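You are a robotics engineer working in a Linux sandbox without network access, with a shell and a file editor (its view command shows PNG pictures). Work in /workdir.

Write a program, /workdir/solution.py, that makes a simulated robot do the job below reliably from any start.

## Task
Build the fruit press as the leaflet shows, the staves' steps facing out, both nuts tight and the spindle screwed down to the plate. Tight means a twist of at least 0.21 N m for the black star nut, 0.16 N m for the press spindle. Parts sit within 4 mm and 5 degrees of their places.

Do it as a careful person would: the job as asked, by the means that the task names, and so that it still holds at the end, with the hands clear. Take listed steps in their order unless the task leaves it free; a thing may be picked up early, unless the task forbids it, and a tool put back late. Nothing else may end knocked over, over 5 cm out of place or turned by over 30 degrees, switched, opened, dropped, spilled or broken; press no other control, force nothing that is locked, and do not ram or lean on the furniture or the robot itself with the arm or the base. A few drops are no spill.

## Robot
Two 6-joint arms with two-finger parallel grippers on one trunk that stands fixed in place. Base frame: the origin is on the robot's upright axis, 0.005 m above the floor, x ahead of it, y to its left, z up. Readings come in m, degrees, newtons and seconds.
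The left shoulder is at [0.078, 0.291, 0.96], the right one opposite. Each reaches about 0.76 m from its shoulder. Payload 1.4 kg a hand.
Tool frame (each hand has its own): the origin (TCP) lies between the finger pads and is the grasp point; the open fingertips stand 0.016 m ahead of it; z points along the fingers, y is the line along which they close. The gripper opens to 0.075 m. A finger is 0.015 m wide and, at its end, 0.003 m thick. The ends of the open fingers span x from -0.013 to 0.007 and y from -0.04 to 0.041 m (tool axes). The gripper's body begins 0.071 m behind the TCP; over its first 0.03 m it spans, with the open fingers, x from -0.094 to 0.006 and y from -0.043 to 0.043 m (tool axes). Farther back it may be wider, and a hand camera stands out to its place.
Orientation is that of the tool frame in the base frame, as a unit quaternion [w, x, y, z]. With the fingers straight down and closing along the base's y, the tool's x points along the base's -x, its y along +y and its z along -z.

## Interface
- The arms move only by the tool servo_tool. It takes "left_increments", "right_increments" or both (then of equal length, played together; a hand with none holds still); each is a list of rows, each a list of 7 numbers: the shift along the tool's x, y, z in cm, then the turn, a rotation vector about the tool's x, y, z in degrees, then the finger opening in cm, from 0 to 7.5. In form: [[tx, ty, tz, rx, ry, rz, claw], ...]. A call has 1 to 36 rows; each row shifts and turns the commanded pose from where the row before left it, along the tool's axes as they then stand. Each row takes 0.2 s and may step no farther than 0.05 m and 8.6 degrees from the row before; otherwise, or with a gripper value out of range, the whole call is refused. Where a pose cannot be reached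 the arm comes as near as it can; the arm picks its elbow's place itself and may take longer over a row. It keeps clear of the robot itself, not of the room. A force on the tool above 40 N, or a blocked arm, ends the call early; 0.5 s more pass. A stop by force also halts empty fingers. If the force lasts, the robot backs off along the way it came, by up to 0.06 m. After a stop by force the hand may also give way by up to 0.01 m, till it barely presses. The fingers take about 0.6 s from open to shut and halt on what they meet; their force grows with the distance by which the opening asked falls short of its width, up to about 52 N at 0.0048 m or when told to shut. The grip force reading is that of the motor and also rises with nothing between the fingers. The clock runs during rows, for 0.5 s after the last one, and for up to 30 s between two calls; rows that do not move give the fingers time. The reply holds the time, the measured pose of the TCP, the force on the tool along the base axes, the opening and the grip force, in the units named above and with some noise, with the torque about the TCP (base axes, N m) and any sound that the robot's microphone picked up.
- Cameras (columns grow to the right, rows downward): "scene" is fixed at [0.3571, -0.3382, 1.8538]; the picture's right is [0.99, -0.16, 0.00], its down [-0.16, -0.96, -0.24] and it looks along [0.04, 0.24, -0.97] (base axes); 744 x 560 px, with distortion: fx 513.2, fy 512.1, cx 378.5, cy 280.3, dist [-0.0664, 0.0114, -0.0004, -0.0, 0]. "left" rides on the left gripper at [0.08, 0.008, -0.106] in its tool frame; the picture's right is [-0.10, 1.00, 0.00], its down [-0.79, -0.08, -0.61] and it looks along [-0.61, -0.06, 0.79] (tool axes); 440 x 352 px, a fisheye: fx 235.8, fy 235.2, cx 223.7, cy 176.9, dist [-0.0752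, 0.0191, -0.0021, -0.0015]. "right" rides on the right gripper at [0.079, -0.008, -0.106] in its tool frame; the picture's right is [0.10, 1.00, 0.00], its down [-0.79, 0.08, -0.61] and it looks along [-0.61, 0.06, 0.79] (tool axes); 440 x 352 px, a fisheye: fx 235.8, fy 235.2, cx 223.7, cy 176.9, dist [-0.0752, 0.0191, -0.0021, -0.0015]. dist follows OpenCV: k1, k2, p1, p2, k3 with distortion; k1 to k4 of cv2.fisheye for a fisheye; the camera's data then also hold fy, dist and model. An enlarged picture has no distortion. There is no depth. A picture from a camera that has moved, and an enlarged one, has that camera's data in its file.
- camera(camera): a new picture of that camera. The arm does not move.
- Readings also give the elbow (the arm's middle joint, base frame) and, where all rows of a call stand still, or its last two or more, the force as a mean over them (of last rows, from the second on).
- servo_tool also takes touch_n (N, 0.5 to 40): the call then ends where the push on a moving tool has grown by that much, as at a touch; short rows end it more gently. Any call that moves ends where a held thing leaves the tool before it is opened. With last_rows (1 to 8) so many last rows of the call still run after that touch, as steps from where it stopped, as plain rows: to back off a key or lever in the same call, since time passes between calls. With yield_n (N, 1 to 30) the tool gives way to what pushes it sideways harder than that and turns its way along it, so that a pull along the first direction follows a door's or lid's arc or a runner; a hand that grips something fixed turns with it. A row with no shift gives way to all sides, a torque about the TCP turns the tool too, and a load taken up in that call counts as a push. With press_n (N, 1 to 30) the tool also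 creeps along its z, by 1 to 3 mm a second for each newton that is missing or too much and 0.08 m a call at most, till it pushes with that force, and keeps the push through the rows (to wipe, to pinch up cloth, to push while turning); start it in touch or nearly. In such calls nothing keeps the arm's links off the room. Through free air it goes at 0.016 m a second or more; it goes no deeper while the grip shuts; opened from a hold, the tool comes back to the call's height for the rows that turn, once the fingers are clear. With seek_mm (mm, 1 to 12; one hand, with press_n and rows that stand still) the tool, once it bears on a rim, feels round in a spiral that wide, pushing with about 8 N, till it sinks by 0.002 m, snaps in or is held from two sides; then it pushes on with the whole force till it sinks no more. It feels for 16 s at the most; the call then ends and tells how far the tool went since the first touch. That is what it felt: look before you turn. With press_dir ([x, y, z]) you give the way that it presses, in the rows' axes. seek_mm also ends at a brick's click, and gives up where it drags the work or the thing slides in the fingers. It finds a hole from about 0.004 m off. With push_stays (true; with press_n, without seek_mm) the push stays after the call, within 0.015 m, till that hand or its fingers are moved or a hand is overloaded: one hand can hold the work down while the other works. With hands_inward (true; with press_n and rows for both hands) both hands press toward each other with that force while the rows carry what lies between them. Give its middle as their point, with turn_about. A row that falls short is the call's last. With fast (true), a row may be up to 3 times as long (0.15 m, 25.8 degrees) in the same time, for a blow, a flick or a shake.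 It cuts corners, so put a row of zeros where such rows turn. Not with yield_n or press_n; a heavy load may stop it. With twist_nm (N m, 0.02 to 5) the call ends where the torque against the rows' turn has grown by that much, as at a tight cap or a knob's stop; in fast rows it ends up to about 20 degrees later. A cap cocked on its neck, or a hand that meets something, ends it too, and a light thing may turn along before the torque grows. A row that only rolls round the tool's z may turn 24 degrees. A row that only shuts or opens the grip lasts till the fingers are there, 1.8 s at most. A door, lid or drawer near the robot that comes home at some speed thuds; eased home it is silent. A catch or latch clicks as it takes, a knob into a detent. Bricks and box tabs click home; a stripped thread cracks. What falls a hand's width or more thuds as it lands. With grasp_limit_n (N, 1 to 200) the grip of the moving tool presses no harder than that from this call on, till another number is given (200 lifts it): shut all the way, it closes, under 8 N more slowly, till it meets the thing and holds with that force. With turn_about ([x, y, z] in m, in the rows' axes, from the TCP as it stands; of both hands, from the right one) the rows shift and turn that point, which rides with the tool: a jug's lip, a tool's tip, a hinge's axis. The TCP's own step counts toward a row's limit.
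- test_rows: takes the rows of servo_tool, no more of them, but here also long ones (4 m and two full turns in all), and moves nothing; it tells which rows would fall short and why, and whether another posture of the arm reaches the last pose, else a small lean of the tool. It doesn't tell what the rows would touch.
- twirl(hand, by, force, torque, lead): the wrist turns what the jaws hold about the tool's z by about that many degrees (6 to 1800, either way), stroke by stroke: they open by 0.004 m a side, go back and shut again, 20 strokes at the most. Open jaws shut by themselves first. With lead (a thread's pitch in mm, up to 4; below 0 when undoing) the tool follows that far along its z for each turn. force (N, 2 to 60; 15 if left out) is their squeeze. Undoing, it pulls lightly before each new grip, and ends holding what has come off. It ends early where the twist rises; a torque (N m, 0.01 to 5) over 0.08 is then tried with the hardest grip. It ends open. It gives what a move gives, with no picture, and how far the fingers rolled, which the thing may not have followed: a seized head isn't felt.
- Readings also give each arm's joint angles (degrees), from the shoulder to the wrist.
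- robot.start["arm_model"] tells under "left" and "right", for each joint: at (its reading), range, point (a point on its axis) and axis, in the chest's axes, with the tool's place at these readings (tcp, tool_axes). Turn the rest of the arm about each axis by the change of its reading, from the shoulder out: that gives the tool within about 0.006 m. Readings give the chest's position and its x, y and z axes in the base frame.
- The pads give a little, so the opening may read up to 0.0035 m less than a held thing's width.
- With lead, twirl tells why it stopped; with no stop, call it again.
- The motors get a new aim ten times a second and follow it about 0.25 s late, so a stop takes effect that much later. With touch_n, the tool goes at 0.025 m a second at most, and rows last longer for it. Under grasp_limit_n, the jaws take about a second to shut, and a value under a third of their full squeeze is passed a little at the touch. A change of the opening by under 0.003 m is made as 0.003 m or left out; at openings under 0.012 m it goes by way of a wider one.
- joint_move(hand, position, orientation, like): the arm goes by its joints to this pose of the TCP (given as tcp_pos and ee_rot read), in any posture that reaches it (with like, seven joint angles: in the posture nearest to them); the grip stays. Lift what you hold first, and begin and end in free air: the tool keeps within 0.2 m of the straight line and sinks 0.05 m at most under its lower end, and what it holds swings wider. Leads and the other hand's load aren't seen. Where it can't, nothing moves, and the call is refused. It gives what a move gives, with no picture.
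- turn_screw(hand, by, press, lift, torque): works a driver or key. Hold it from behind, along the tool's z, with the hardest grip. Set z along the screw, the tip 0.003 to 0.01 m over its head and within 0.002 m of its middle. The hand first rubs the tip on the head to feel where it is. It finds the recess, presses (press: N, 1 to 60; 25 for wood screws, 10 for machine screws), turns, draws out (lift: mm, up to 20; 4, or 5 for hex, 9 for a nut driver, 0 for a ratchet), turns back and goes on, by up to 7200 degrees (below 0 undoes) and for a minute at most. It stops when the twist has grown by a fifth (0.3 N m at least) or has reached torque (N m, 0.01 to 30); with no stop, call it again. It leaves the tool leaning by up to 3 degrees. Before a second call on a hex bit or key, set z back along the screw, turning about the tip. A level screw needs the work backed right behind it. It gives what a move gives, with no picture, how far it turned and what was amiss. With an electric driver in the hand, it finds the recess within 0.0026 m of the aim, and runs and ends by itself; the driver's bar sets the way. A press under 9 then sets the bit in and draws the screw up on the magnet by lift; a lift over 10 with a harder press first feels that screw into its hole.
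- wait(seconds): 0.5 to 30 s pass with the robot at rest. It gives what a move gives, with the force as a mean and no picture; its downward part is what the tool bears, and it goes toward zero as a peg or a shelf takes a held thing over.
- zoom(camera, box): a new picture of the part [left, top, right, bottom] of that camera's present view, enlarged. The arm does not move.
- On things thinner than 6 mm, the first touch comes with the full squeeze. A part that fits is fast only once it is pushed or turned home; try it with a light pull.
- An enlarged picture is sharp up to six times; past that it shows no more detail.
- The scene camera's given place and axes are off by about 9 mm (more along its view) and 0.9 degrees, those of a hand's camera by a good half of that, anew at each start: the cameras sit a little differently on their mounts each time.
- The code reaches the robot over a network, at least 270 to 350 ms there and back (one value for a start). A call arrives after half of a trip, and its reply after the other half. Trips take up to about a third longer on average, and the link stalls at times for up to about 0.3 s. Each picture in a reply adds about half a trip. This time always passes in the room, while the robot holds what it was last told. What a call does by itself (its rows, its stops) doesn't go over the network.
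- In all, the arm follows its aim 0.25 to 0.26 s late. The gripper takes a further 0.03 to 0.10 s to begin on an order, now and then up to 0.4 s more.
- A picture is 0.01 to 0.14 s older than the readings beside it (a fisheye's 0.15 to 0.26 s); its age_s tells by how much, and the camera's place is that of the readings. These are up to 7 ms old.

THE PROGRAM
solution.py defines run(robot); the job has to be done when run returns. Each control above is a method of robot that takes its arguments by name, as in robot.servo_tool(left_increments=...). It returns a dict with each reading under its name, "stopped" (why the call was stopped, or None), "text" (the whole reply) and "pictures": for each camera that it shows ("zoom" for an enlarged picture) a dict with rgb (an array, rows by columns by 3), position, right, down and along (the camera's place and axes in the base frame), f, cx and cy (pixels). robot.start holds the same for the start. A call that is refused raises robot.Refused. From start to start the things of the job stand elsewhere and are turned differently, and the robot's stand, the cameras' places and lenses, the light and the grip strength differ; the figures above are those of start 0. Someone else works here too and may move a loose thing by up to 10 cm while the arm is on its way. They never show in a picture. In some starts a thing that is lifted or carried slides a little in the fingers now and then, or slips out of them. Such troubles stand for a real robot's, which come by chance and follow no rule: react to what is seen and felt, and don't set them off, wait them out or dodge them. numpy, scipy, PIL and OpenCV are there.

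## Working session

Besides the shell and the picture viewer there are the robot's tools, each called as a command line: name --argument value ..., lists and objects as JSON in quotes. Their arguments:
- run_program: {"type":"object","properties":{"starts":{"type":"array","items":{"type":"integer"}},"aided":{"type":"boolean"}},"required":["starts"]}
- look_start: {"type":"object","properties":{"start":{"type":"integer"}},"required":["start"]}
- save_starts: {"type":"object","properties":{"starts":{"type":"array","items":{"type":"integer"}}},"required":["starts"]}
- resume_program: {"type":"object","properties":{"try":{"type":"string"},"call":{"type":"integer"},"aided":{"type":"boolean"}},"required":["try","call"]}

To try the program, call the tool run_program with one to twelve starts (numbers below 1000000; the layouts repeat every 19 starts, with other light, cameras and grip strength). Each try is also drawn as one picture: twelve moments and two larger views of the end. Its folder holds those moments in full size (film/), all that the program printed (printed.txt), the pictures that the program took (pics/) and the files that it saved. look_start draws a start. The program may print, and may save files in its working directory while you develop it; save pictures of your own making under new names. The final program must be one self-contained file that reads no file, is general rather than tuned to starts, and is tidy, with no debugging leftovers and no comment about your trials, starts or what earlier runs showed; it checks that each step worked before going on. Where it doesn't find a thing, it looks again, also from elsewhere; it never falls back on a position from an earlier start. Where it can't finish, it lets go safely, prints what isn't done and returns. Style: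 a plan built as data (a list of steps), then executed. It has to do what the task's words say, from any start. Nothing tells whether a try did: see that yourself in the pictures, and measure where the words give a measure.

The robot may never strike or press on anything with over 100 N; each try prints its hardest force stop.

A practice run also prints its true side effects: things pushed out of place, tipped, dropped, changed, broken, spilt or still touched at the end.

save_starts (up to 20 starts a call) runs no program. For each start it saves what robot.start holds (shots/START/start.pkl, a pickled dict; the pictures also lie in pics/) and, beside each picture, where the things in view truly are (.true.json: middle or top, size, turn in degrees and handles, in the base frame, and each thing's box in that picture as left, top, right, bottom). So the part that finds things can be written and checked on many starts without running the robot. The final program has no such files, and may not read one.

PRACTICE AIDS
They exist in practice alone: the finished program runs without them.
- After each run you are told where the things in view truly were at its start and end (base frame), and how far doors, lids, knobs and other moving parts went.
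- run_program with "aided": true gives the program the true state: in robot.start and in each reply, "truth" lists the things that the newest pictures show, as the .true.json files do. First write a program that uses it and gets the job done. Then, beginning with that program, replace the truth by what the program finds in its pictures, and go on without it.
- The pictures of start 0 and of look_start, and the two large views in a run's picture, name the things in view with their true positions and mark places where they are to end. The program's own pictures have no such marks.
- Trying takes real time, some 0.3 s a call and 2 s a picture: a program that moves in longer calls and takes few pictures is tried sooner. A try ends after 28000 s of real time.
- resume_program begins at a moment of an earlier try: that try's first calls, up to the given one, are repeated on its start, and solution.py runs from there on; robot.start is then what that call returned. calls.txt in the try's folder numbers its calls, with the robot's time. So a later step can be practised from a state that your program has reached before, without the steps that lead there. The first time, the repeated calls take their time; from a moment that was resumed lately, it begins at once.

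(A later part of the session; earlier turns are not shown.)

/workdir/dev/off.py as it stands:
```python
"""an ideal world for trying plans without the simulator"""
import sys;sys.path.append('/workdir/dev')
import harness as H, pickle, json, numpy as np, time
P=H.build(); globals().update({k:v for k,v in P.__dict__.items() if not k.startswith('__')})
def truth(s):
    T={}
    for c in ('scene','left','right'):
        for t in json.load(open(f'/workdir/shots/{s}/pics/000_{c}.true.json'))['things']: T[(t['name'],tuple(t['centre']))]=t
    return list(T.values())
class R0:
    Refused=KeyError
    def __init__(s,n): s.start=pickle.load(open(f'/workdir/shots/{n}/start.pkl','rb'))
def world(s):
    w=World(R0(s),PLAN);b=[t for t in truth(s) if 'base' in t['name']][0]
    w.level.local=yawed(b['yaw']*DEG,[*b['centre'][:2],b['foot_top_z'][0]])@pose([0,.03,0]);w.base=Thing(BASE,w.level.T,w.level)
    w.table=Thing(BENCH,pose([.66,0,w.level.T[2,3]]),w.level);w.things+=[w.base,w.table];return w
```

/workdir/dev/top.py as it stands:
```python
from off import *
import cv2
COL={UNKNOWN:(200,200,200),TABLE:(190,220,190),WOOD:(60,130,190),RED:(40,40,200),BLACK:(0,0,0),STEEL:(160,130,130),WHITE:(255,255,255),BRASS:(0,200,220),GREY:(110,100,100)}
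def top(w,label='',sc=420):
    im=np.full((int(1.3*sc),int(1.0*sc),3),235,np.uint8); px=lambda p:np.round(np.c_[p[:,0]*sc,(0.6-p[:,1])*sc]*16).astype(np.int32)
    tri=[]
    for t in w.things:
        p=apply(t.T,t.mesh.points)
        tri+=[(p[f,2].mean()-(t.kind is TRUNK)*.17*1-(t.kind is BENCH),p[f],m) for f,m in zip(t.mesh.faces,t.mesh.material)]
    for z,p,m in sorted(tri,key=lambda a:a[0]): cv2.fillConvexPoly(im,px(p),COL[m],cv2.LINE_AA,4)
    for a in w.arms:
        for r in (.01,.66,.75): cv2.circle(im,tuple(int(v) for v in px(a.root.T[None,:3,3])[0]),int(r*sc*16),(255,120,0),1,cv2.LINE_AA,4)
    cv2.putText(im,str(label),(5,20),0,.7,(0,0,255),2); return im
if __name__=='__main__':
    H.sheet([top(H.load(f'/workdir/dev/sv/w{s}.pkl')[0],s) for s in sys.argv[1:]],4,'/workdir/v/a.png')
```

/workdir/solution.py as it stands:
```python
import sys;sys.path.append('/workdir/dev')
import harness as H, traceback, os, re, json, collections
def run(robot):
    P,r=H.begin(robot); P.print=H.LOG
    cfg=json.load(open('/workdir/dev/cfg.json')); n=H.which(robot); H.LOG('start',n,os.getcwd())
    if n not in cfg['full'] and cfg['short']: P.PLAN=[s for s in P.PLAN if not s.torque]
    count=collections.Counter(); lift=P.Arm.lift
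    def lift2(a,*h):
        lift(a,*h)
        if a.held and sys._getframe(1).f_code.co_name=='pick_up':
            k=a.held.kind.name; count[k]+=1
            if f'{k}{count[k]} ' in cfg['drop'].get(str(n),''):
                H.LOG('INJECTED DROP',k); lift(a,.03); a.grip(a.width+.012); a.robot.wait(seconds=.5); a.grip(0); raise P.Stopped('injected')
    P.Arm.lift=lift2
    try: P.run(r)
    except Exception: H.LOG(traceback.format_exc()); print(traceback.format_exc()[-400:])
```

```bash
cd /workdir; sed -n 120,187p src/i_skills.py; cat src/f_plan.py
```

```text
    arm.lift()
    see(world, [arm.eye, world.eye], thing)


def can_hold_at(world, arm, places):
    """Whether the hand can bring the held part to some poses, as it now sits in the fingers."""
    q = arm.solve(holding(arm, np.array(places)))
    return in_range(q) and clearance(arm, q, world.obstacles(arm), arm.width).min() > -0.004


def set_down_here(world, arm):
    """Lower the held part onto whatever lies beneath it, and let go."""
    thing, drops = arm.held, np.arange(0, 0.3, 0.002)
    gaps = room(thing.skin() - drops[:, None, None] * Z, world.obstacles(arm))
    arm.glide(shifted(arm.tool.T, -drops[np.argmax(gaps < min(gaps[0], 0) - 0.002)] * Z), 0.004, learn=False)
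    let_go(world, arm, thing.T, world.level)


def easiest_grasp(world, thing):
    """The arm and the number of the grasp."""
    costs = pick_costs(world, thing)
    if costs.min() == np.inf:
        raise Trouble(f"no hand can get at the {thing.kind.name}")
    k, number = np.unravel_index(costs.argmin(), costs.shape)
    return world.arms[k], number


def set_aside(world, thing, shun):
    """Move a loose part away from some points."""
    arm, number = easiest_grasp(world, thing)
    pick_up(world, arm, thing, number)
    put_down(world, arm, shun=shun)


def take(world, kind, goals, moves, bias):
    """Get a part in hand so that it can go to one of the goals, and make the moves there; gives the last carry."""
    def plan_for(parts):
        return plan_carry(world, parts, goals, moves, bias)

    for _ in range(8):
        if not world.loose(kind):
            raise Hopeless(f"no {kind.name} is to be seen")
        carry = plan_for(world.loose(kind))
        if carry is None:
            free_part(world, min(world.loose(kind), key=lambda thing: world.reach(thing.centre())), plan_for)
            continue
        with contextlib.suppress(Mistaken):
            pick_up(world, carry.arm, carry.thing, carry.grasp)
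            if carry.goal is not None and can_hold_at(world, carry.arm, [UPRIGHT, *moves] @ carry.to):
                return carry
            if carry.goal is not None:
                same_lean = np.arange(len(kind.grasps)) % len(LEANS) == carry.grasp % len(LEANS)
                bias = bias + 1.5 * np.concatenate([same_lean * (arm is carry.arm) for arm in world.arms])
            put_down(world, carry.arm, carry.to if carry.goal is None else None)
    raise Trouble(f"the {kind.name} does not come to hand")


def fetch(world, kind, places, shifts, bias=0.0):
    """Bring a part to the first of some shifts from one of its places, held so that it can go to all of them."""
    bias = bias + np.tile(np.where(kind.costs < MAKESHIFT, 0, np.inf), 2)
    carry = take(world, kind, world.base.T @ places, [pose(world.base.T[:3, :3] @ shift) for shift in shifts], bias)
    carry.thing.place = Frame(places[carry.goal], world.base)
    fitting = Fitting(world, carry.arm, carry.thing)
    fitting.come(fitting.tool_at(shifts[0]))
    if world.turned_round(fitting.eyes, carry.thing):
        raise Mistaken(f"the {kind.name} is held the wrong way round")
    return fitting



# ---------------------------------------------------------------- planning

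class Thing(Frame):
    """Something in the room."""

    def __init__(self, kind, T, parent):
        super().__init__(T, None, kind.mesh)
        self.kind, self.place, self.tight = kind, None, False
        self.put(T, parent)

    def off(self):
        """How far a part is from its place on the press, in the axes of that place."""
        return twist(inv(self.place.T) @ self.T)

    def sits_well(self, mm=4.0, degrees=5.0, thread=0.0):
        off = self.off()
        off[2] -= np.clip(off[2], 0, thread * MM)
        return norm(off[:3]) < mm * MM and norm(off[3:] * (1, 1, self.kind.turns < 8)) < degrees * DEG

    def skin(self):
        return apply(self.T, self.kind.skin)

    def centre(self):
        return apply(self.T, self.mesh.centre)

    def distance(self, points, within):
        """The distance of points from the thing, where that is less than `within`."""
        near = cdist([self.centre()], points)[0] < self.mesh.radius + within
        distance = within.copy()
        if near.any():
            distance[near] = self.kind.distance(apply(inv(self.T), points[near]))
        return distance


def room(points, obstacles, radius=0.0, enough=0.03):
    """The least gap between the obstacles and each set of balls."""
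    radius = np.broadcast_to(radius, points.shape[:-1]).ravel()
    distance = within = radius + enough
    for obstacle in obstacles:
        distance = np.minimum(distance, obstacle.distance(points.reshape(-1, 3), within))
    return (distance - radius).reshape(points.shape[:-1]).min(-1)


def clearance(arm, q, obstacles, opening=None):
    """The least gap round an arm in each posture: with what it holds, or empty at another opening."""
    chain = arm.chain(q)
    gap = room(arm.balls(chain, max(arm.width, arm.opening) if opening is None else opening), obstacles, BALL_RADIUS)
    if opening is None and arm.held:
        gap = np.minimum(gap, room(apply(chain[6] @ arm.held.local, arm.held.kind.skin), obstacles))
    return gap


def displaced(arm, q, shift):
    """A posture with the tool shifted, and otherwise much the same."""
    for _ in range(6):
        chain = arm.chain(q)
        J = jacobian(chain, chain[6, :3, 3]) * np.repeat([1, 0.1], 3)[:, None]
        q = np.clip(q + np.linalg.solve(J.T @ J + 4e-4 * np.eye(6), shift @ J[:3] / 6), *(JOINT_RANGE + [[3 * DEG], [-3 * DEG]]))
    return q


def route(arm, goal, obstacles):
    """Waypoints in joint space that keep clear of the obstacles, or None."""
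    ends = np.array([arm.q, goal])
    tight = np.minimum(clearance(arm, ends, obstacles), 0.022) - 0.002
    if tight[1] < -0.006:
        return None
    span = np.array([0.5, 0.5, 0.4, 0.24, 0.17, 0.1])
    nodes = [*ends, *[displaced(arm, q, h * Z) for q in (*ends, ends.mean(0)) for h in (0.04, 0.09, 0.16, 0.26)]]
    rng = np.random.default_rng(0)
    for extra, slope, wide in ((0, 0.2, 0.02), (0, 0.03, 0.02), (40, 0.03, 0.016), (40, 0, 0.008)):
        nodes += [nodes[k % 14] + rng.normal(0, 18 * DEG, 6) for k in range(extra)]
        nodes += [displaced(arm, arm.q, np.r_[aside, h]) for aside in rng.uniform(-0.15, 0.15, (extra // 2, 2)) for h in (0, 0.16)]
        points = np.array([q for k, q in enumerate(nodes) if k < 2 or (in_range(q) and clearance(arm, q, obstacles) > 0.008)])
        cost = cdist(points * span, points * span) + 0.05
        known = set()
        while True:
            length, before = dijkstra(cost, indices=1, return_predecessors=True)
            if length[0] > 100:
                break
            way = [0]
            while way[-1] != 1:
                way.append(before[way[-1]])
            legs = [leg for leg in zip(way, way[1:]) if leg not in known]
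            if not legs:
                return points[way[1:]]
            a, b = legs[0]
            q = np.linspace(points[a], points[b], int(cost[a, b] / 0.012))
            needed = np.minimum((tight + slope * cdist(q * span, ends * span)).min(1), wide)
            if (clearance(arm, q, obstacles) < needed).any():
                cost[a, b] = cost[b, a] = 1000
            known.add((a, b))
    return None


def viewpoints(arm, target, obstacles, distances, rolls=(0,)):
    """Free postures from which the hand's camera sees a point beside its fingers, and where the camera then is."""
    heading, slant, distance, roll = grid(np.arange(0, 360, 15) * DEG, np.arange(10, 75, 12) * DEG, distances, rolls).T
    sight = tool_axes(heading, slant, roll * DEG)
    place = target - sight[:, :, 2] * distance[:, None]
    q = arm.solve(poses(place, sight @ rot(14 * DEG * Y)) @ pose(-arm.eye.frame.local[:3, 3]))
    easy = np.flatnonzero(awkwardness(q) < 0.8)
    free = easy[clearance(arm, q[easy], obstacles, WIDE_OPEN) > 0.025]
    return q[free], place[free]


KEY_BALLS = (BALL_LINK == 6) & ((BALL_PLACE[:, 2] > 0.014) | (BALL_PLACE[:, 0] > 0.08) | (BALL_PLACE[:, 2] < -0.17))
LIFT, LEAST_GAP = [pose(0.04 * Z)], 0.0012
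Carry = namedtuple("Carry", "thing arm grasp to goal")


def rough_costs(world, kind, places):
    """For each place of a part, the cost of each grasp with each arm, heeding only the joints and the table."""
    if len(places) > 60:
        return np.vstack([rough_costs(world, kind, some) for some in np.array_split(places, 2)])
    tools = places[:, None] @ kind.grasps
    costs = np.full((len(places), 2, len(kind.grasps)), np.inf)
    down = tools[..., 2, 2] < 0.2
    for k, arm in enumerate(world.arms):
        costs[:, k][down] = awkwardness(arm.solve(tools[down]))
    some = np.isfinite(costs).any(1)
    low = np.zeros(some.shape, bool)
    low[some] = room(apply(tools[some], BALL_PLACE[KEY_BALLS]), [world.table], BALL_RADIUS[KEY_BALLS]) < 0
    return np.where(low[:, None], np.inf, costs + kind.costs)


def true_costs(world, kind, place, rough, gap, moves, obstacles, care=1.0):
    """The costs at one place, with the fingers `gap` off the part and room for the given moves from there."""
    costs = np.full(rough.shape, np.inf)
    others = [thing for thing in obstacles if thing is not world.table]
    for k, arm in enumerate(world.arms):
        some = np.flatnonzero(np.isfinite(rough[k]))
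        q = arm.solve(np.array([UPRIGHT, *moves])[:, None] @ place @ kind.grasps[some])
        cost = care * awkwardness(q).max(0) + kind.costs[some]
        some, q, cost = some[cost < np.inf], q[:, cost < np.inf], cost[cost < np.inf]
        balls = arm.balls(arm.chain(q), np.minimum(kind.widths[some] + 2 * gap, WIDE_OPEN))
        spare = room(balls, others, BALL_RADIUS, 0.01).min(0)
        rising = balls[0] + np.array([0, 0.015, 0.035])[:, None, None, None] * Z * bool(moves)
        clear = room(rising, [world.table, Thing(kind, place, None)], BALL_RADIUS, 0.001).min(0) > 0
        costs[k, some] = np.where(clear & (spare > 0), cost + 2 * (1 - spare / 0.01) ** 2, np.inf)
    return costs


def free_places(world, kind, obstacles, rests):
    """Poses in which a part can be put down for a while: on the table or, if it is broad, on top of the rack."""
    spots = apply(world.table.T, grid(np.arange(-0.32, 0.1, 0.015), np.arange(-0.56, 0.57, 0.015), [0.0]))
    reach = cdist(spots[:, :2], [arm.root.T[:2, 3] for arm in world.arms]).min(1)
    others = [thing for thing in obstacles if thing is not world.table]
    spare = room(spots[:, None] + 0.01 * Z, others, enough=0.13)
    spare = np.minimum(spare, apply(inv(world.table.T), spots)[:, 0] + 0.36)
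    chosen = []
    for k in np.argsort(np.abs(reach - 0.42) / 4 - spare):
        if 0.25 < reach[k] < 0.68 and spare[k] > 0.035 and all(norm(spots[k] - spot) > 0.04 for spot in chosen):
            chosen.append(spots[k])
    turns = np.array([T for rest in rests for T in kind.yaws(rest, (22.5 if kind.turns == 2 else 45) * DEG)])
    places = np.array([shifted(turns, spot) for spot in chosen[:50]]).reshape(-1, 4, 4)
    skins = apply(places, kind.skin)
    on_top = (np.abs(apply(inv(world.table.T), skins)[..., :2]) < (0.35, 0.62)).all((1, 2))
    places = places[on_top & (room(skins, others) > 0.012)]
    for rack in world.loose(RACK) if kind in (BLACK_HOOP, STEEL_HOOP, PLATE) else ():
        high = np.vstack([rack.T @ shifted(turns[turns[:, 2, 2] > 0.9999], (x, 0, 0.025)) for x in (-0.055, -0.03, 0, 0.03, 0.055)])
        places = np.vstack([places, high[room(apply(high, kind.skin), [thing for thing in others if thing is not rack]) > 0.012]])
    return places


def unsteadiness(world, kind, places):
    """A cost for putting a part down near the table's edge, or other than in its usual resting pose."""
    alike = np.abs(places[:, None, 2, 2] - np.array(kind.rests)[:, 2, 2]) < 1e-3
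    inward = (inv(world.table.T) @ places)[:, 0, 3] + 0.36
    return 8.0 - 3 * alike[:, 0] - 5 * alike.any(1) + 8 * np.maximum(0.13 - inward, 0)


def place_aside(world, arm, wish=None, shun=None):
    """Where to put the held part down: as wished if the hand can, else where it is handy and far from the points `shun`."""
    kind, obstacles = arm.held.kind, world.obstacles(arm)

    def postures(places):
        return arm.solve(np.array([places, shifted(places, 0.04 * Z)]) @ inv(arm.held.local))

    def possible(place):
        q = postures(place)
        return awkwardness(q).max() < np.inf and clearance(arm, q, obstacles, min(arm.width + 0.016, WIDE_OPEN)).min() > -0.0015

    if wish is not None and possible(wish):
        return wish
    hanging = pose(turn=tool_axes(0, 20 * DEG)) @ arm.held.local
    hanging[2, 3] -= min(apply(hanging, kind.skin)[:, 2].min(), -0.02)
    places = free_places(world, kind, obstacles, [*kind.rests[:3], hanging])
    costs = 3 * unsteadiness(world, kind, places) + np.minimum(rough_costs(world, kind, places), 6).min(2).mean(1)
    if shun is not None:
        costs += 40 * np.maximum(0.3 - cdist(places[:, :3, 3], shun).min(1), 0)
    places = (places[:, None] @ yawed(np.arange(kind.turns) * 2 * np.pi / kind.turns)).reshape(-1, 4, 4)
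    costs = np.repeat(costs, kind.turns) + awkwardness(postures(places)).max(0)
    for place in filter(possible, places[np.argsort(costs)[:1500]]):
        return place
    raise Blocked(f"there is no room to put the {kind.name} down")


def pick_costs(world, thing, shift=0.0, without=()):
    """The cost of picking a part up with each arm and grasp, were it shifted or were some other things gone."""
    T, others = shifted(thing.T, shift), [other for other in world.at_rest() if other not in (thing, *without)]
    return true_costs(world, thing.kind, T, rough_costs(world, thing.kind, T[None])[0], 0.005, LIFT, others)


def cheapest(starts, spots, goals):
    """The best way from a start to a goal by up to two spots: its cost, the rows that it uses and its first hold."""
    to_go = [goals.min(0)]
    for _ in range(2 if len(spots) else 0):
        to_go.append((spots + (spots + to_go[-1]).min(1, keepdims=True)).min(0) + 3)
    totals = starts + np.array(to_go)[:, None]
    hops, start, first_hold = np.unravel_index(totals.argmin(), totals.shape)
    rows, hold = [start], first_hold
    for onward in to_go[:hops][::-1]:
        spot = (spots[:, hold] + (spots + onward).min(1)).argmin()
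        hold = (spots[spot] + onward).argmin()
        rows.append(len(starts) + spot)
    return totals.min(), rows + [len(starts) + len(spots) + goals[:, hold].argmin()], first_hold


def plan_carry(world, parts, goals, moves, bias=0.0):
    """The first carry on the best way to bring one of some like parts to one of the goals, or None.

    `moves` lead from a goal to where the hand must also be able to go; `bias` is added to the goals' costs.
    """
    kind, best = parts[0].kind, (np.inf, None)
    rest = [thing for thing in world.things if [thing] != parts]
    for by_table in (False, True):
        places = np.array([*[part.T for part in parts], *(free_places(world, kind, rest, kind.rests[:3]) if by_table else []), *goals])
        a, b = len(parts), len(places) - len(goals)
        costs, checked = rough_costs(world, kind, places) + 0.3, set()
        flat, unsteady = costs.reshape(len(places), -1), unsteadiness(world, kind, places[a:b])[:, None]
        for _ in range(120):
            total, rows, hold = cheapest(flat[:a], flat[a:b] + unsteady / 2, flat[b:] + bias)
            if total == np.inf:
                break
            if checked.issuperset(rows):
                arm, grasp = divmod(hold, len(kind.grasps))
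                carry = Carry(parts[rows[0]], world.arms[arm], grasp, places[rows[1]], rows[1] - b if len(rows) == 2 else None)
                LOG("  plan", kind.name, round(total, 2), rows, carry.arm.hand, grasp, "lean", round(LEANS[grasp % len(LEANS)] / DEG), len(checked))  # DEV
                best = min(best, (total, carry), key=first)
                break
            for row in set(rows) - checked:
                obstacles = [thing for thing in world.things if thing is not parts[row]] if row < a else rest
                gap, ways = (0.005, LIFT) if row < a else (0.012, LIFT) if row < b else (LEAST_GAP, moves)
                costs[row] = true_costs(world, kind, places[row], costs[row], gap, ways, obstacles, 1 if row < b else 2)
                checked.add(row)
        if best[0] < 4.5:
            break
    return best[1]


def filling_costs(world, kind, places, moves):
    """The cost of filling all places, beginning with each: a part that is in can block the way to the next."""
    options = []
    for place, rough in zip(places, rough_costs(world, kind, places)):
        costs = true_costs(world, kind, place, rough, LEAST_GAP, moves, [t for t in world.things if t not in world.loose(kind)])
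        option = []
        for arm, cost in zip(world.arms, costs):
            some = np.isfinite(cost) & (kind.costs < MAKESHIFT)
            balls = arm.balls(arm.chain(arm.solve(place @ kind.grasps[some])), kind.widths[some] + 2 * LEAST_GAP)
            spare = [room(balls, [Thing(kind, other, None)] * (other != place).any().item(), BALL_RADIUS, 0.01) for other in places]
            option.append(np.array([cost[some], *spare]))
        options.append(np.hstack(option))
    count = len(places)
    to_go = np.zeros(2 ** count)
    for filled in range(2 ** count - 2, -1, -1):
        present = np.array([filled >> k & 1 for k in range(count)], bool)
        ways = []
        for k in np.flatnonzero(~present):
            spare = options[k][1:][present].min(0, initial=0.01)
            cost = np.where(spare > 0, options[k][0] + 2 * (1 - spare / 0.01) ** 2, np.inf)
            ways.append(cost.min(initial=50) + to_go[filled | 1 << k])
        to_go[filled] = min(ways)
    return np.array(ways)


def plan_base_shift(world, pockets):
    """A pull on the base that brings staves, pockets or nuts well within reach, and the parts in its way; None if none helps."""
    base, home, everything = world.base, world.base.T, world.things

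    def cost(shift):
        swept = [Thing(BASE, shifted(home, part * shift), None) for part in (0.5, 1.1) if shift.any()]
        crowd = [thing for thing in everything if thing.parent is world.level
                 and thing not in (base, world.table) and room(thing.skin(), swept) < min(room(thing.skin(), [base]), 0.005) - 0.001]
        if any(not len(thing.kind.grasps) for thing in crowd) or apply(inv(world.table.T), base.skin() + shift)[:, 0].min() < -0.39:
            return np.inf, shift, crowd
        base.put(shifted(home, 0.85 * shift), world.level)
        world.things = [thing for thing in everything if thing not in crowd]
        total = 4 * len(crowd) + 100 * norm(shift) + screwing_cost(world) + filling_costs(world, STAVE, base.T @ pockets, LIFT).min()
        total += sum(min(pick_costs(world, stave, without=world.loose(STAVE)).min(), 50) for stave in world.loose(STAVE))
        world.things = everything
        base.put(home, world.level)
        LOG("  base shift", shift / MM, total, len(crowd))  # DEV
        return total, shift, crowd

    now = cost(0 * Z)[0]
    if now < 50:
        return None
    ways = -axis_turn(2, bearing(home[:3, 0]) + np.arange(-60, 61, 20) * DEG)[:, :, 1]
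    total, *pull = min((cost(length * way) for length in (0.042, 0.07, 0.1) for way in ways), key=first)
    return pull if total < now - 20 else None


Drag = namedtuple("Drag", "cost arm hook start slack shift")


def slides(world, thing):
    """The free, straight slides over the table that bring a part nearer to hand, each with a cost for where it ends."""
    def cost(shift):
        return min(pick_costs(world, thing, shift).min(), 8) + 30 * max(world.reach(thing.centre() + shift) - 0.55, 0)

    skin, others = thing.skin(), [other for other in world.at_rest() if other not in (thing, world.table)]
    least, now, options = min(room(skin, others) - 0.001, 0.005), cost(0.0), []
    for way in axis_turn(2, np.arange(0, 360, 10) * DEG)[:, :, 0]:
        shifts = np.arange(0.01, 0.165, 0.01)[:, None] * way
        count = np.cumprod(room(skin + shifts[:, None], others) > least).sum()
        options += sorted(((cost(shift), shift) for shift in shifts[1:count][::-2]), key=first)[:1]
    return sorted((option for option in options if option[0] < now - 0.5), key=first)


def plan_drag(world, thing, options, arms, rake=None):
    """How best to make one of a part's slides with the shut fingers, or with the plate held in the pose `rake`; or None."""
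    others = [other for other in world.at_rest() if other not in (thing, world.table) and (rake is None or other.kind is not PLATE)]
    blade = PAD[PAD[:, 2] > 0.0155] if rake is None else apply(rake, np.vstack([PLATE.mesh.points[48:144], PLATE.skin]))
    radii, best = np.r_[BALL_RADIUS, np.zeros(len(blade))], None
    for (cost, shift), arm in itertools.product(options, arms):
        if best and best.cost < cost + 1:
            break
        way = unit(shift)
        line = np.r_[thing.centre()[:2], world.table.T[2, 3] + 0.003] + np.arange(-0.13, 0.13, 0.001)[:, None] * way
        solid = room(line[:, None] + 0.005 * Z, [thing]) < 0
        entry = line[np.flatnonzero(solid[1:] & ~solid[:-1]).max(initial=0)]
        heading, lean, roll, slack, aside = grid(range(-30, 31, 10), range(24, 85, 6), range(-100, 101, 25), (8, 12, 17, 26, 40), (0, -32, 32)).T
        R = tool_axes(bearing(entry - arm.root.T[:3, 3]) + heading * DEG, lean * DEG, roll * DEG)
        hook = blade[(R[:, 2] @ blade.T).argmin(1)]
        start = poses(entry + MM * (np.outer(aside, np.cross(way, Z)) - np.outer(slack, way)), R) @ poses(-hook, np.eye(3))
        pull = shift + MM * np.outer(slack, way)
        q = arm.solve(np.array([shifted(start, by) for by in (0, 0.02 * Z, 0.04 * Z, pull / 3, 2 * pull / 3, pull, pull + 0.04 * Z)]))
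        total = cost + awkwardness(q).max(0) + slack / 20 + 2 * (aside != 0)
        order = np.argsort(total)[:(total < (best.cost if best else np.inf)).sum()]
        for some in np.array_split(order, len(order) // 100 + 1):
            chain = arm.chain(q[:, some])
            balls = np.concatenate([arm.balls(chain, 0.0 if rake is None else PLATE.widths[0]), apply(chain[6], blade)], -2)
            free = ((room(balls, others, radii, 0.005).min(0) > 0.003) & (room(balls[:3], [thing], radii, 0.005).min(0) > 0.003)
                    & (room(balls[0], [world.table], radii + 0.008 * (radii > 0.01), 0.005) > -0.001))
            steps = np.arange(0, 0.03, 0.001)
            touches = ((k, room(each + steps[:, None, None] * way, [thing], radii) < 0) for k, each in zip(some[free], balls[0, free]))
            k, touch = next((option for option in touches if option[1].any()), (None, None))
            if k is not None:
                best = Drag(total[k], arm, hook[k], start[k], steps[touch.argmax()] * way, shift)
                LOG("  drag", arm.hand, rake is not None, total[k], cost, shift / MM, heading[k], lean[k], roll[k], slack[k], aside[k], q[0, k] / DEG)  # DEV
                break
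    return best
```

```bash
cd /workdir; cut -c1-330 /tmp/mock.txt | tail -n +15
```

```text
(no output)
```

```bash
cd /workdir; sleep 560; pgrep -af mock.py | head -1; cut -c1-330 /tmp/mock.txt | tail -n +15
```

```text
14257 timeout 3000 python mock.py 57 12 16 0 3 4 6 8 9 10 15 17 18 1 53 25 7 26
 8 cupR staL staL staR staL staR staL staR staL(5.0) staR plaL <drag> staL staR plaL plaL <drag> blaL blaR steR plaR croL(1.8) nutL nutR spiR The press is built. 528s
      {'put_down/take rack': -5, 'work_down/start_thread crossbar': -3, 'start_thread/run crossbar': -6}
 9 cupR staR staL staL staR staL staL staL staR staL staR blaL blaR steR plaL croL(2.4) nutR nutL spiR The press is built. 57s
      {'work_down/start_thread crossbar': -3, 'start_thread/run crossbar': -6}
10 cupL staR staR staR staR staR staR staL staR staL staR blaL blaR steR plaR croR(2.4) nutR nutL spiR The press is built. 54s
      {'work_down/start_thread crossbar': -3, 'start_thread/run crossbar': -6}
15 cupL staL staR staR staL staL staL staL staL staR plaL plaL <drag> blaL blaL steR plaL croR(3.1) croR nutR nutL spiR spiR The press is built. 77s
      {'put_down/take rack': -5, 'work_down/start_thread crossbar': -3, 'start_thread/run crossbar': -6}
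17 cupR staL staR staR staR staL staR staL staR staL(2.5) staR blaL blaR steR plaL croR(2.4) nutR nutR spiR The press is built. 59s
      {'work_down/start_thread crossbar': -3, 'start_thread/run crossbar': -6}
18 cupR <pull_base> nutR staL basR staL staL staR staR staR staL staR staL staR staL(4.0) staR blaL blaL steR steR plaR croR(2.4) nutR nutR spiR(2.5) spiR The press is built. 137s
      {'work_down/start_thread crossbar': -3, 'start_thread/run crossbar': -5}
 1 cupR <pull_base> nutL nutL basR staL staR staR staL staL staR staL(0.9) staL staR blaL blaL steR steR plaR croL(2.4) nutR nutL nutL nutR spiR(3.5) spiR The press is built. 146s
      {'<lambda>/insert_stave base': -4, 'work_down/start_thread crossbar': -3, 'start_thread/run crossbar': -5}
53 cupR <pull_base> staR nutR basR staR staR staR staL staR staL staL staR staL staR <drag> blaL blaR steR plaR croR(2.4) nutL nutR spiR(2.5) spiR The press is built. 116s
      {'put_down/take rack': -5, 'work_down/start_thread crossbar': -3, 'start_thread/run crossbar': -6}
25 cupR <pull_base> staR plaR basR staR staR staR staR staR staR(0.9) staR staR(4.0) staR blaL blaR plaR <drag>
    !no hand can bring the steel hoop to its place['insert:314', 'fetch:180', 'take:164', 'free_part:101'] Not done: the steel hoop on the staves' steps; the plate in  114s
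      {'<lambda>/insert_stave base': -6, 'put_down/take rack': -5}
```

```bash
cd /workdir; sleep 120; cut -c1-330 /tmp/mock.txt | tail -n 5; pkill -f mock.py; sleep 1; pgrep -af mock.py; python dev/build.py | tail -20; wc solution.py; python -c "import solution"; grep -n "DEV\|LOG(\|COMPARE\|CHECKPOINT\|truth" solution.py | head; head -40 solution.py
```

```text
53 cupR <pull_base> staR nutR basR staR staR staR staL staR staL staL staR staL staR <drag> blaL blaR steR plaR croR(2.4) nutL nutR spiR(2.5) spiR The press is built. 116s
      {'put_down/take rack': -5, 'work_down/start_thread crossbar': -3, 'start_thread/run crossbar': -6}
25 cupR <pull_base> staR plaR basR staR staR staR staR staR staR(0.9) staR staR(4.0) staR blaL blaR plaR <drag>
    !no hand can bring the steel hoop to its place['insert:314', 'fetch:180', 'take:164', 'free_part:101'] Not done: the steel hoop on the staves' steps; the plate in  114s
      {'<lambda>/insert_stave base': -6, 'put_down/take rack': -5}
UNDEFINED top z
UNDEFINED top x
UNDEFINED top r
UNDEFINED top top
UNDEFINED top grasp
UNDEFINED top a
UNDEFINED top y
UNDEFINED top slot
UNDEFINED top hand
UNDEFINED top place
UNDEFINED top side
UNDEFINED top solid
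UNDEFINED top k
/workdir/solution.py 2634 lines; longest 150
  2634  17118 136329 solution.py
import contextlib
import itertools
import operator
from collections import Counter, namedtuple

import cv2
import numpy as np
from scipy import ndimage
from scipy.sparse.csgraph import dijkstra
from scipy.spatial.distance import cdist
from scipy.spatial.transform import Rotation

MM = 1e-3
DEG = np.pi / 180
X, Y, Z = np.eye(3)
HANDS = ("left", "right")
inv = np.linalg.inv
norm = np.linalg.norm
first = operator.itemgetter(0)


# ---------------------------------------------------------------- poses and meshes

def rot(vector):
    return cv2.Rodrigues(np.array(vector, float))[0]


def rotvec(matrix):
    return Rotation.from_matrix(matrix).as_rotvec()


def pose(place=(0, 0, 0), turn=None):
    T = np.eye(4)
    T[:3, 3] = place
    if turn is not None:
        T[:3, :3] = turn if np.ndim(turn) == 2 else rot(turn)
    return T


def apply(T, points):
```

```bash
cd /workdir; head -20 src/a_geom.py; cat dev/build.py; mkdir -p versions; cp solution.py versions/v1.py
```

```text
import contextlib
import itertools
import operator
from collections import Counter, namedtuple

import cv2
import numpy as np
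from scipy import ndimage
from scipy.sparse.csgraph import dijkstra
from scipy.spatial.distance import cdist
from scipy.spatial.transform import Rotation

MM = 1e-3
DEG = np.pi / 180
X, Y, Z = np.eye(3)
HANDS = ("left", "right")
inv = np.linalg.inv
norm = np.linalg.norm
first = operator.itemgetter(0)

"""src -> solution.py"""
import glob,ast,re,sys,collections,builtins,symtable
text=''.join(''.join(l for l in open(f) if not l.rstrip().endswith('# DEV')) for f in sorted(glob.glob('/workdir/src/[a-z]_*.py')))
tree=ast.parse(text)
assert not re.search(r'\b(LOG|CHECKPOINT|COMPARE|DEBUG_FIT|TRACE)\b',text)
ns={}; exec(compile(text,'solution.py','exec'),ns)
words=collections.Counter(re.findall(r'[A-Za-z_]\w*',text))
for n in ast.walk(tree):
    if isinstance(n,(ast.FunctionDef,ast.ClassDef)) and words[n.name]<2 and not n.name.startswith('__') and n.name!='run': print('unused def',n.name)
    if isinstance(n,ast.Attribute) and isinstance(n.ctx,ast.Store) and words[n.attr]<2: print('unused attr',n.attr)
    if isinstance(n,ast.FunctionDef):
        loads={m.id for m in ast.walk(n) if isinstance(m,ast.Name) and isinstance(m.ctx,ast.Load)}
        stores={m.id for m in ast.walk(n) if isinstance(m,ast.Name) and isinstance(m.ctx,ast.Store)}|{a.arg for a in n.args.args}
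        for s in stores-loads-{'_','self'}: print('unused local',n.name,s)
for k in ns:
    if words[k]<2 and not k.startswith('__') and k!='run': print('unused global',k)
def walk(t):
    for s in t.get_symbols():
        if s.is_global() and s.is_referenced() and s.get_name() not in ns and not hasattr(builtins,s.get_name()): print('UNDEFINED',t.get_name(),s.get_name())
    for c in t.get_children(): walk(c)
walk(symtable.symtable(text,'s','exec'))
out=sys.argv[1] if sys.argv[1:] else '/workdir/solution.py'
open(out,'w').write(text); print(out,len(text.splitlines()),'lines; longest',max(map(len,text.splitlines())))
```

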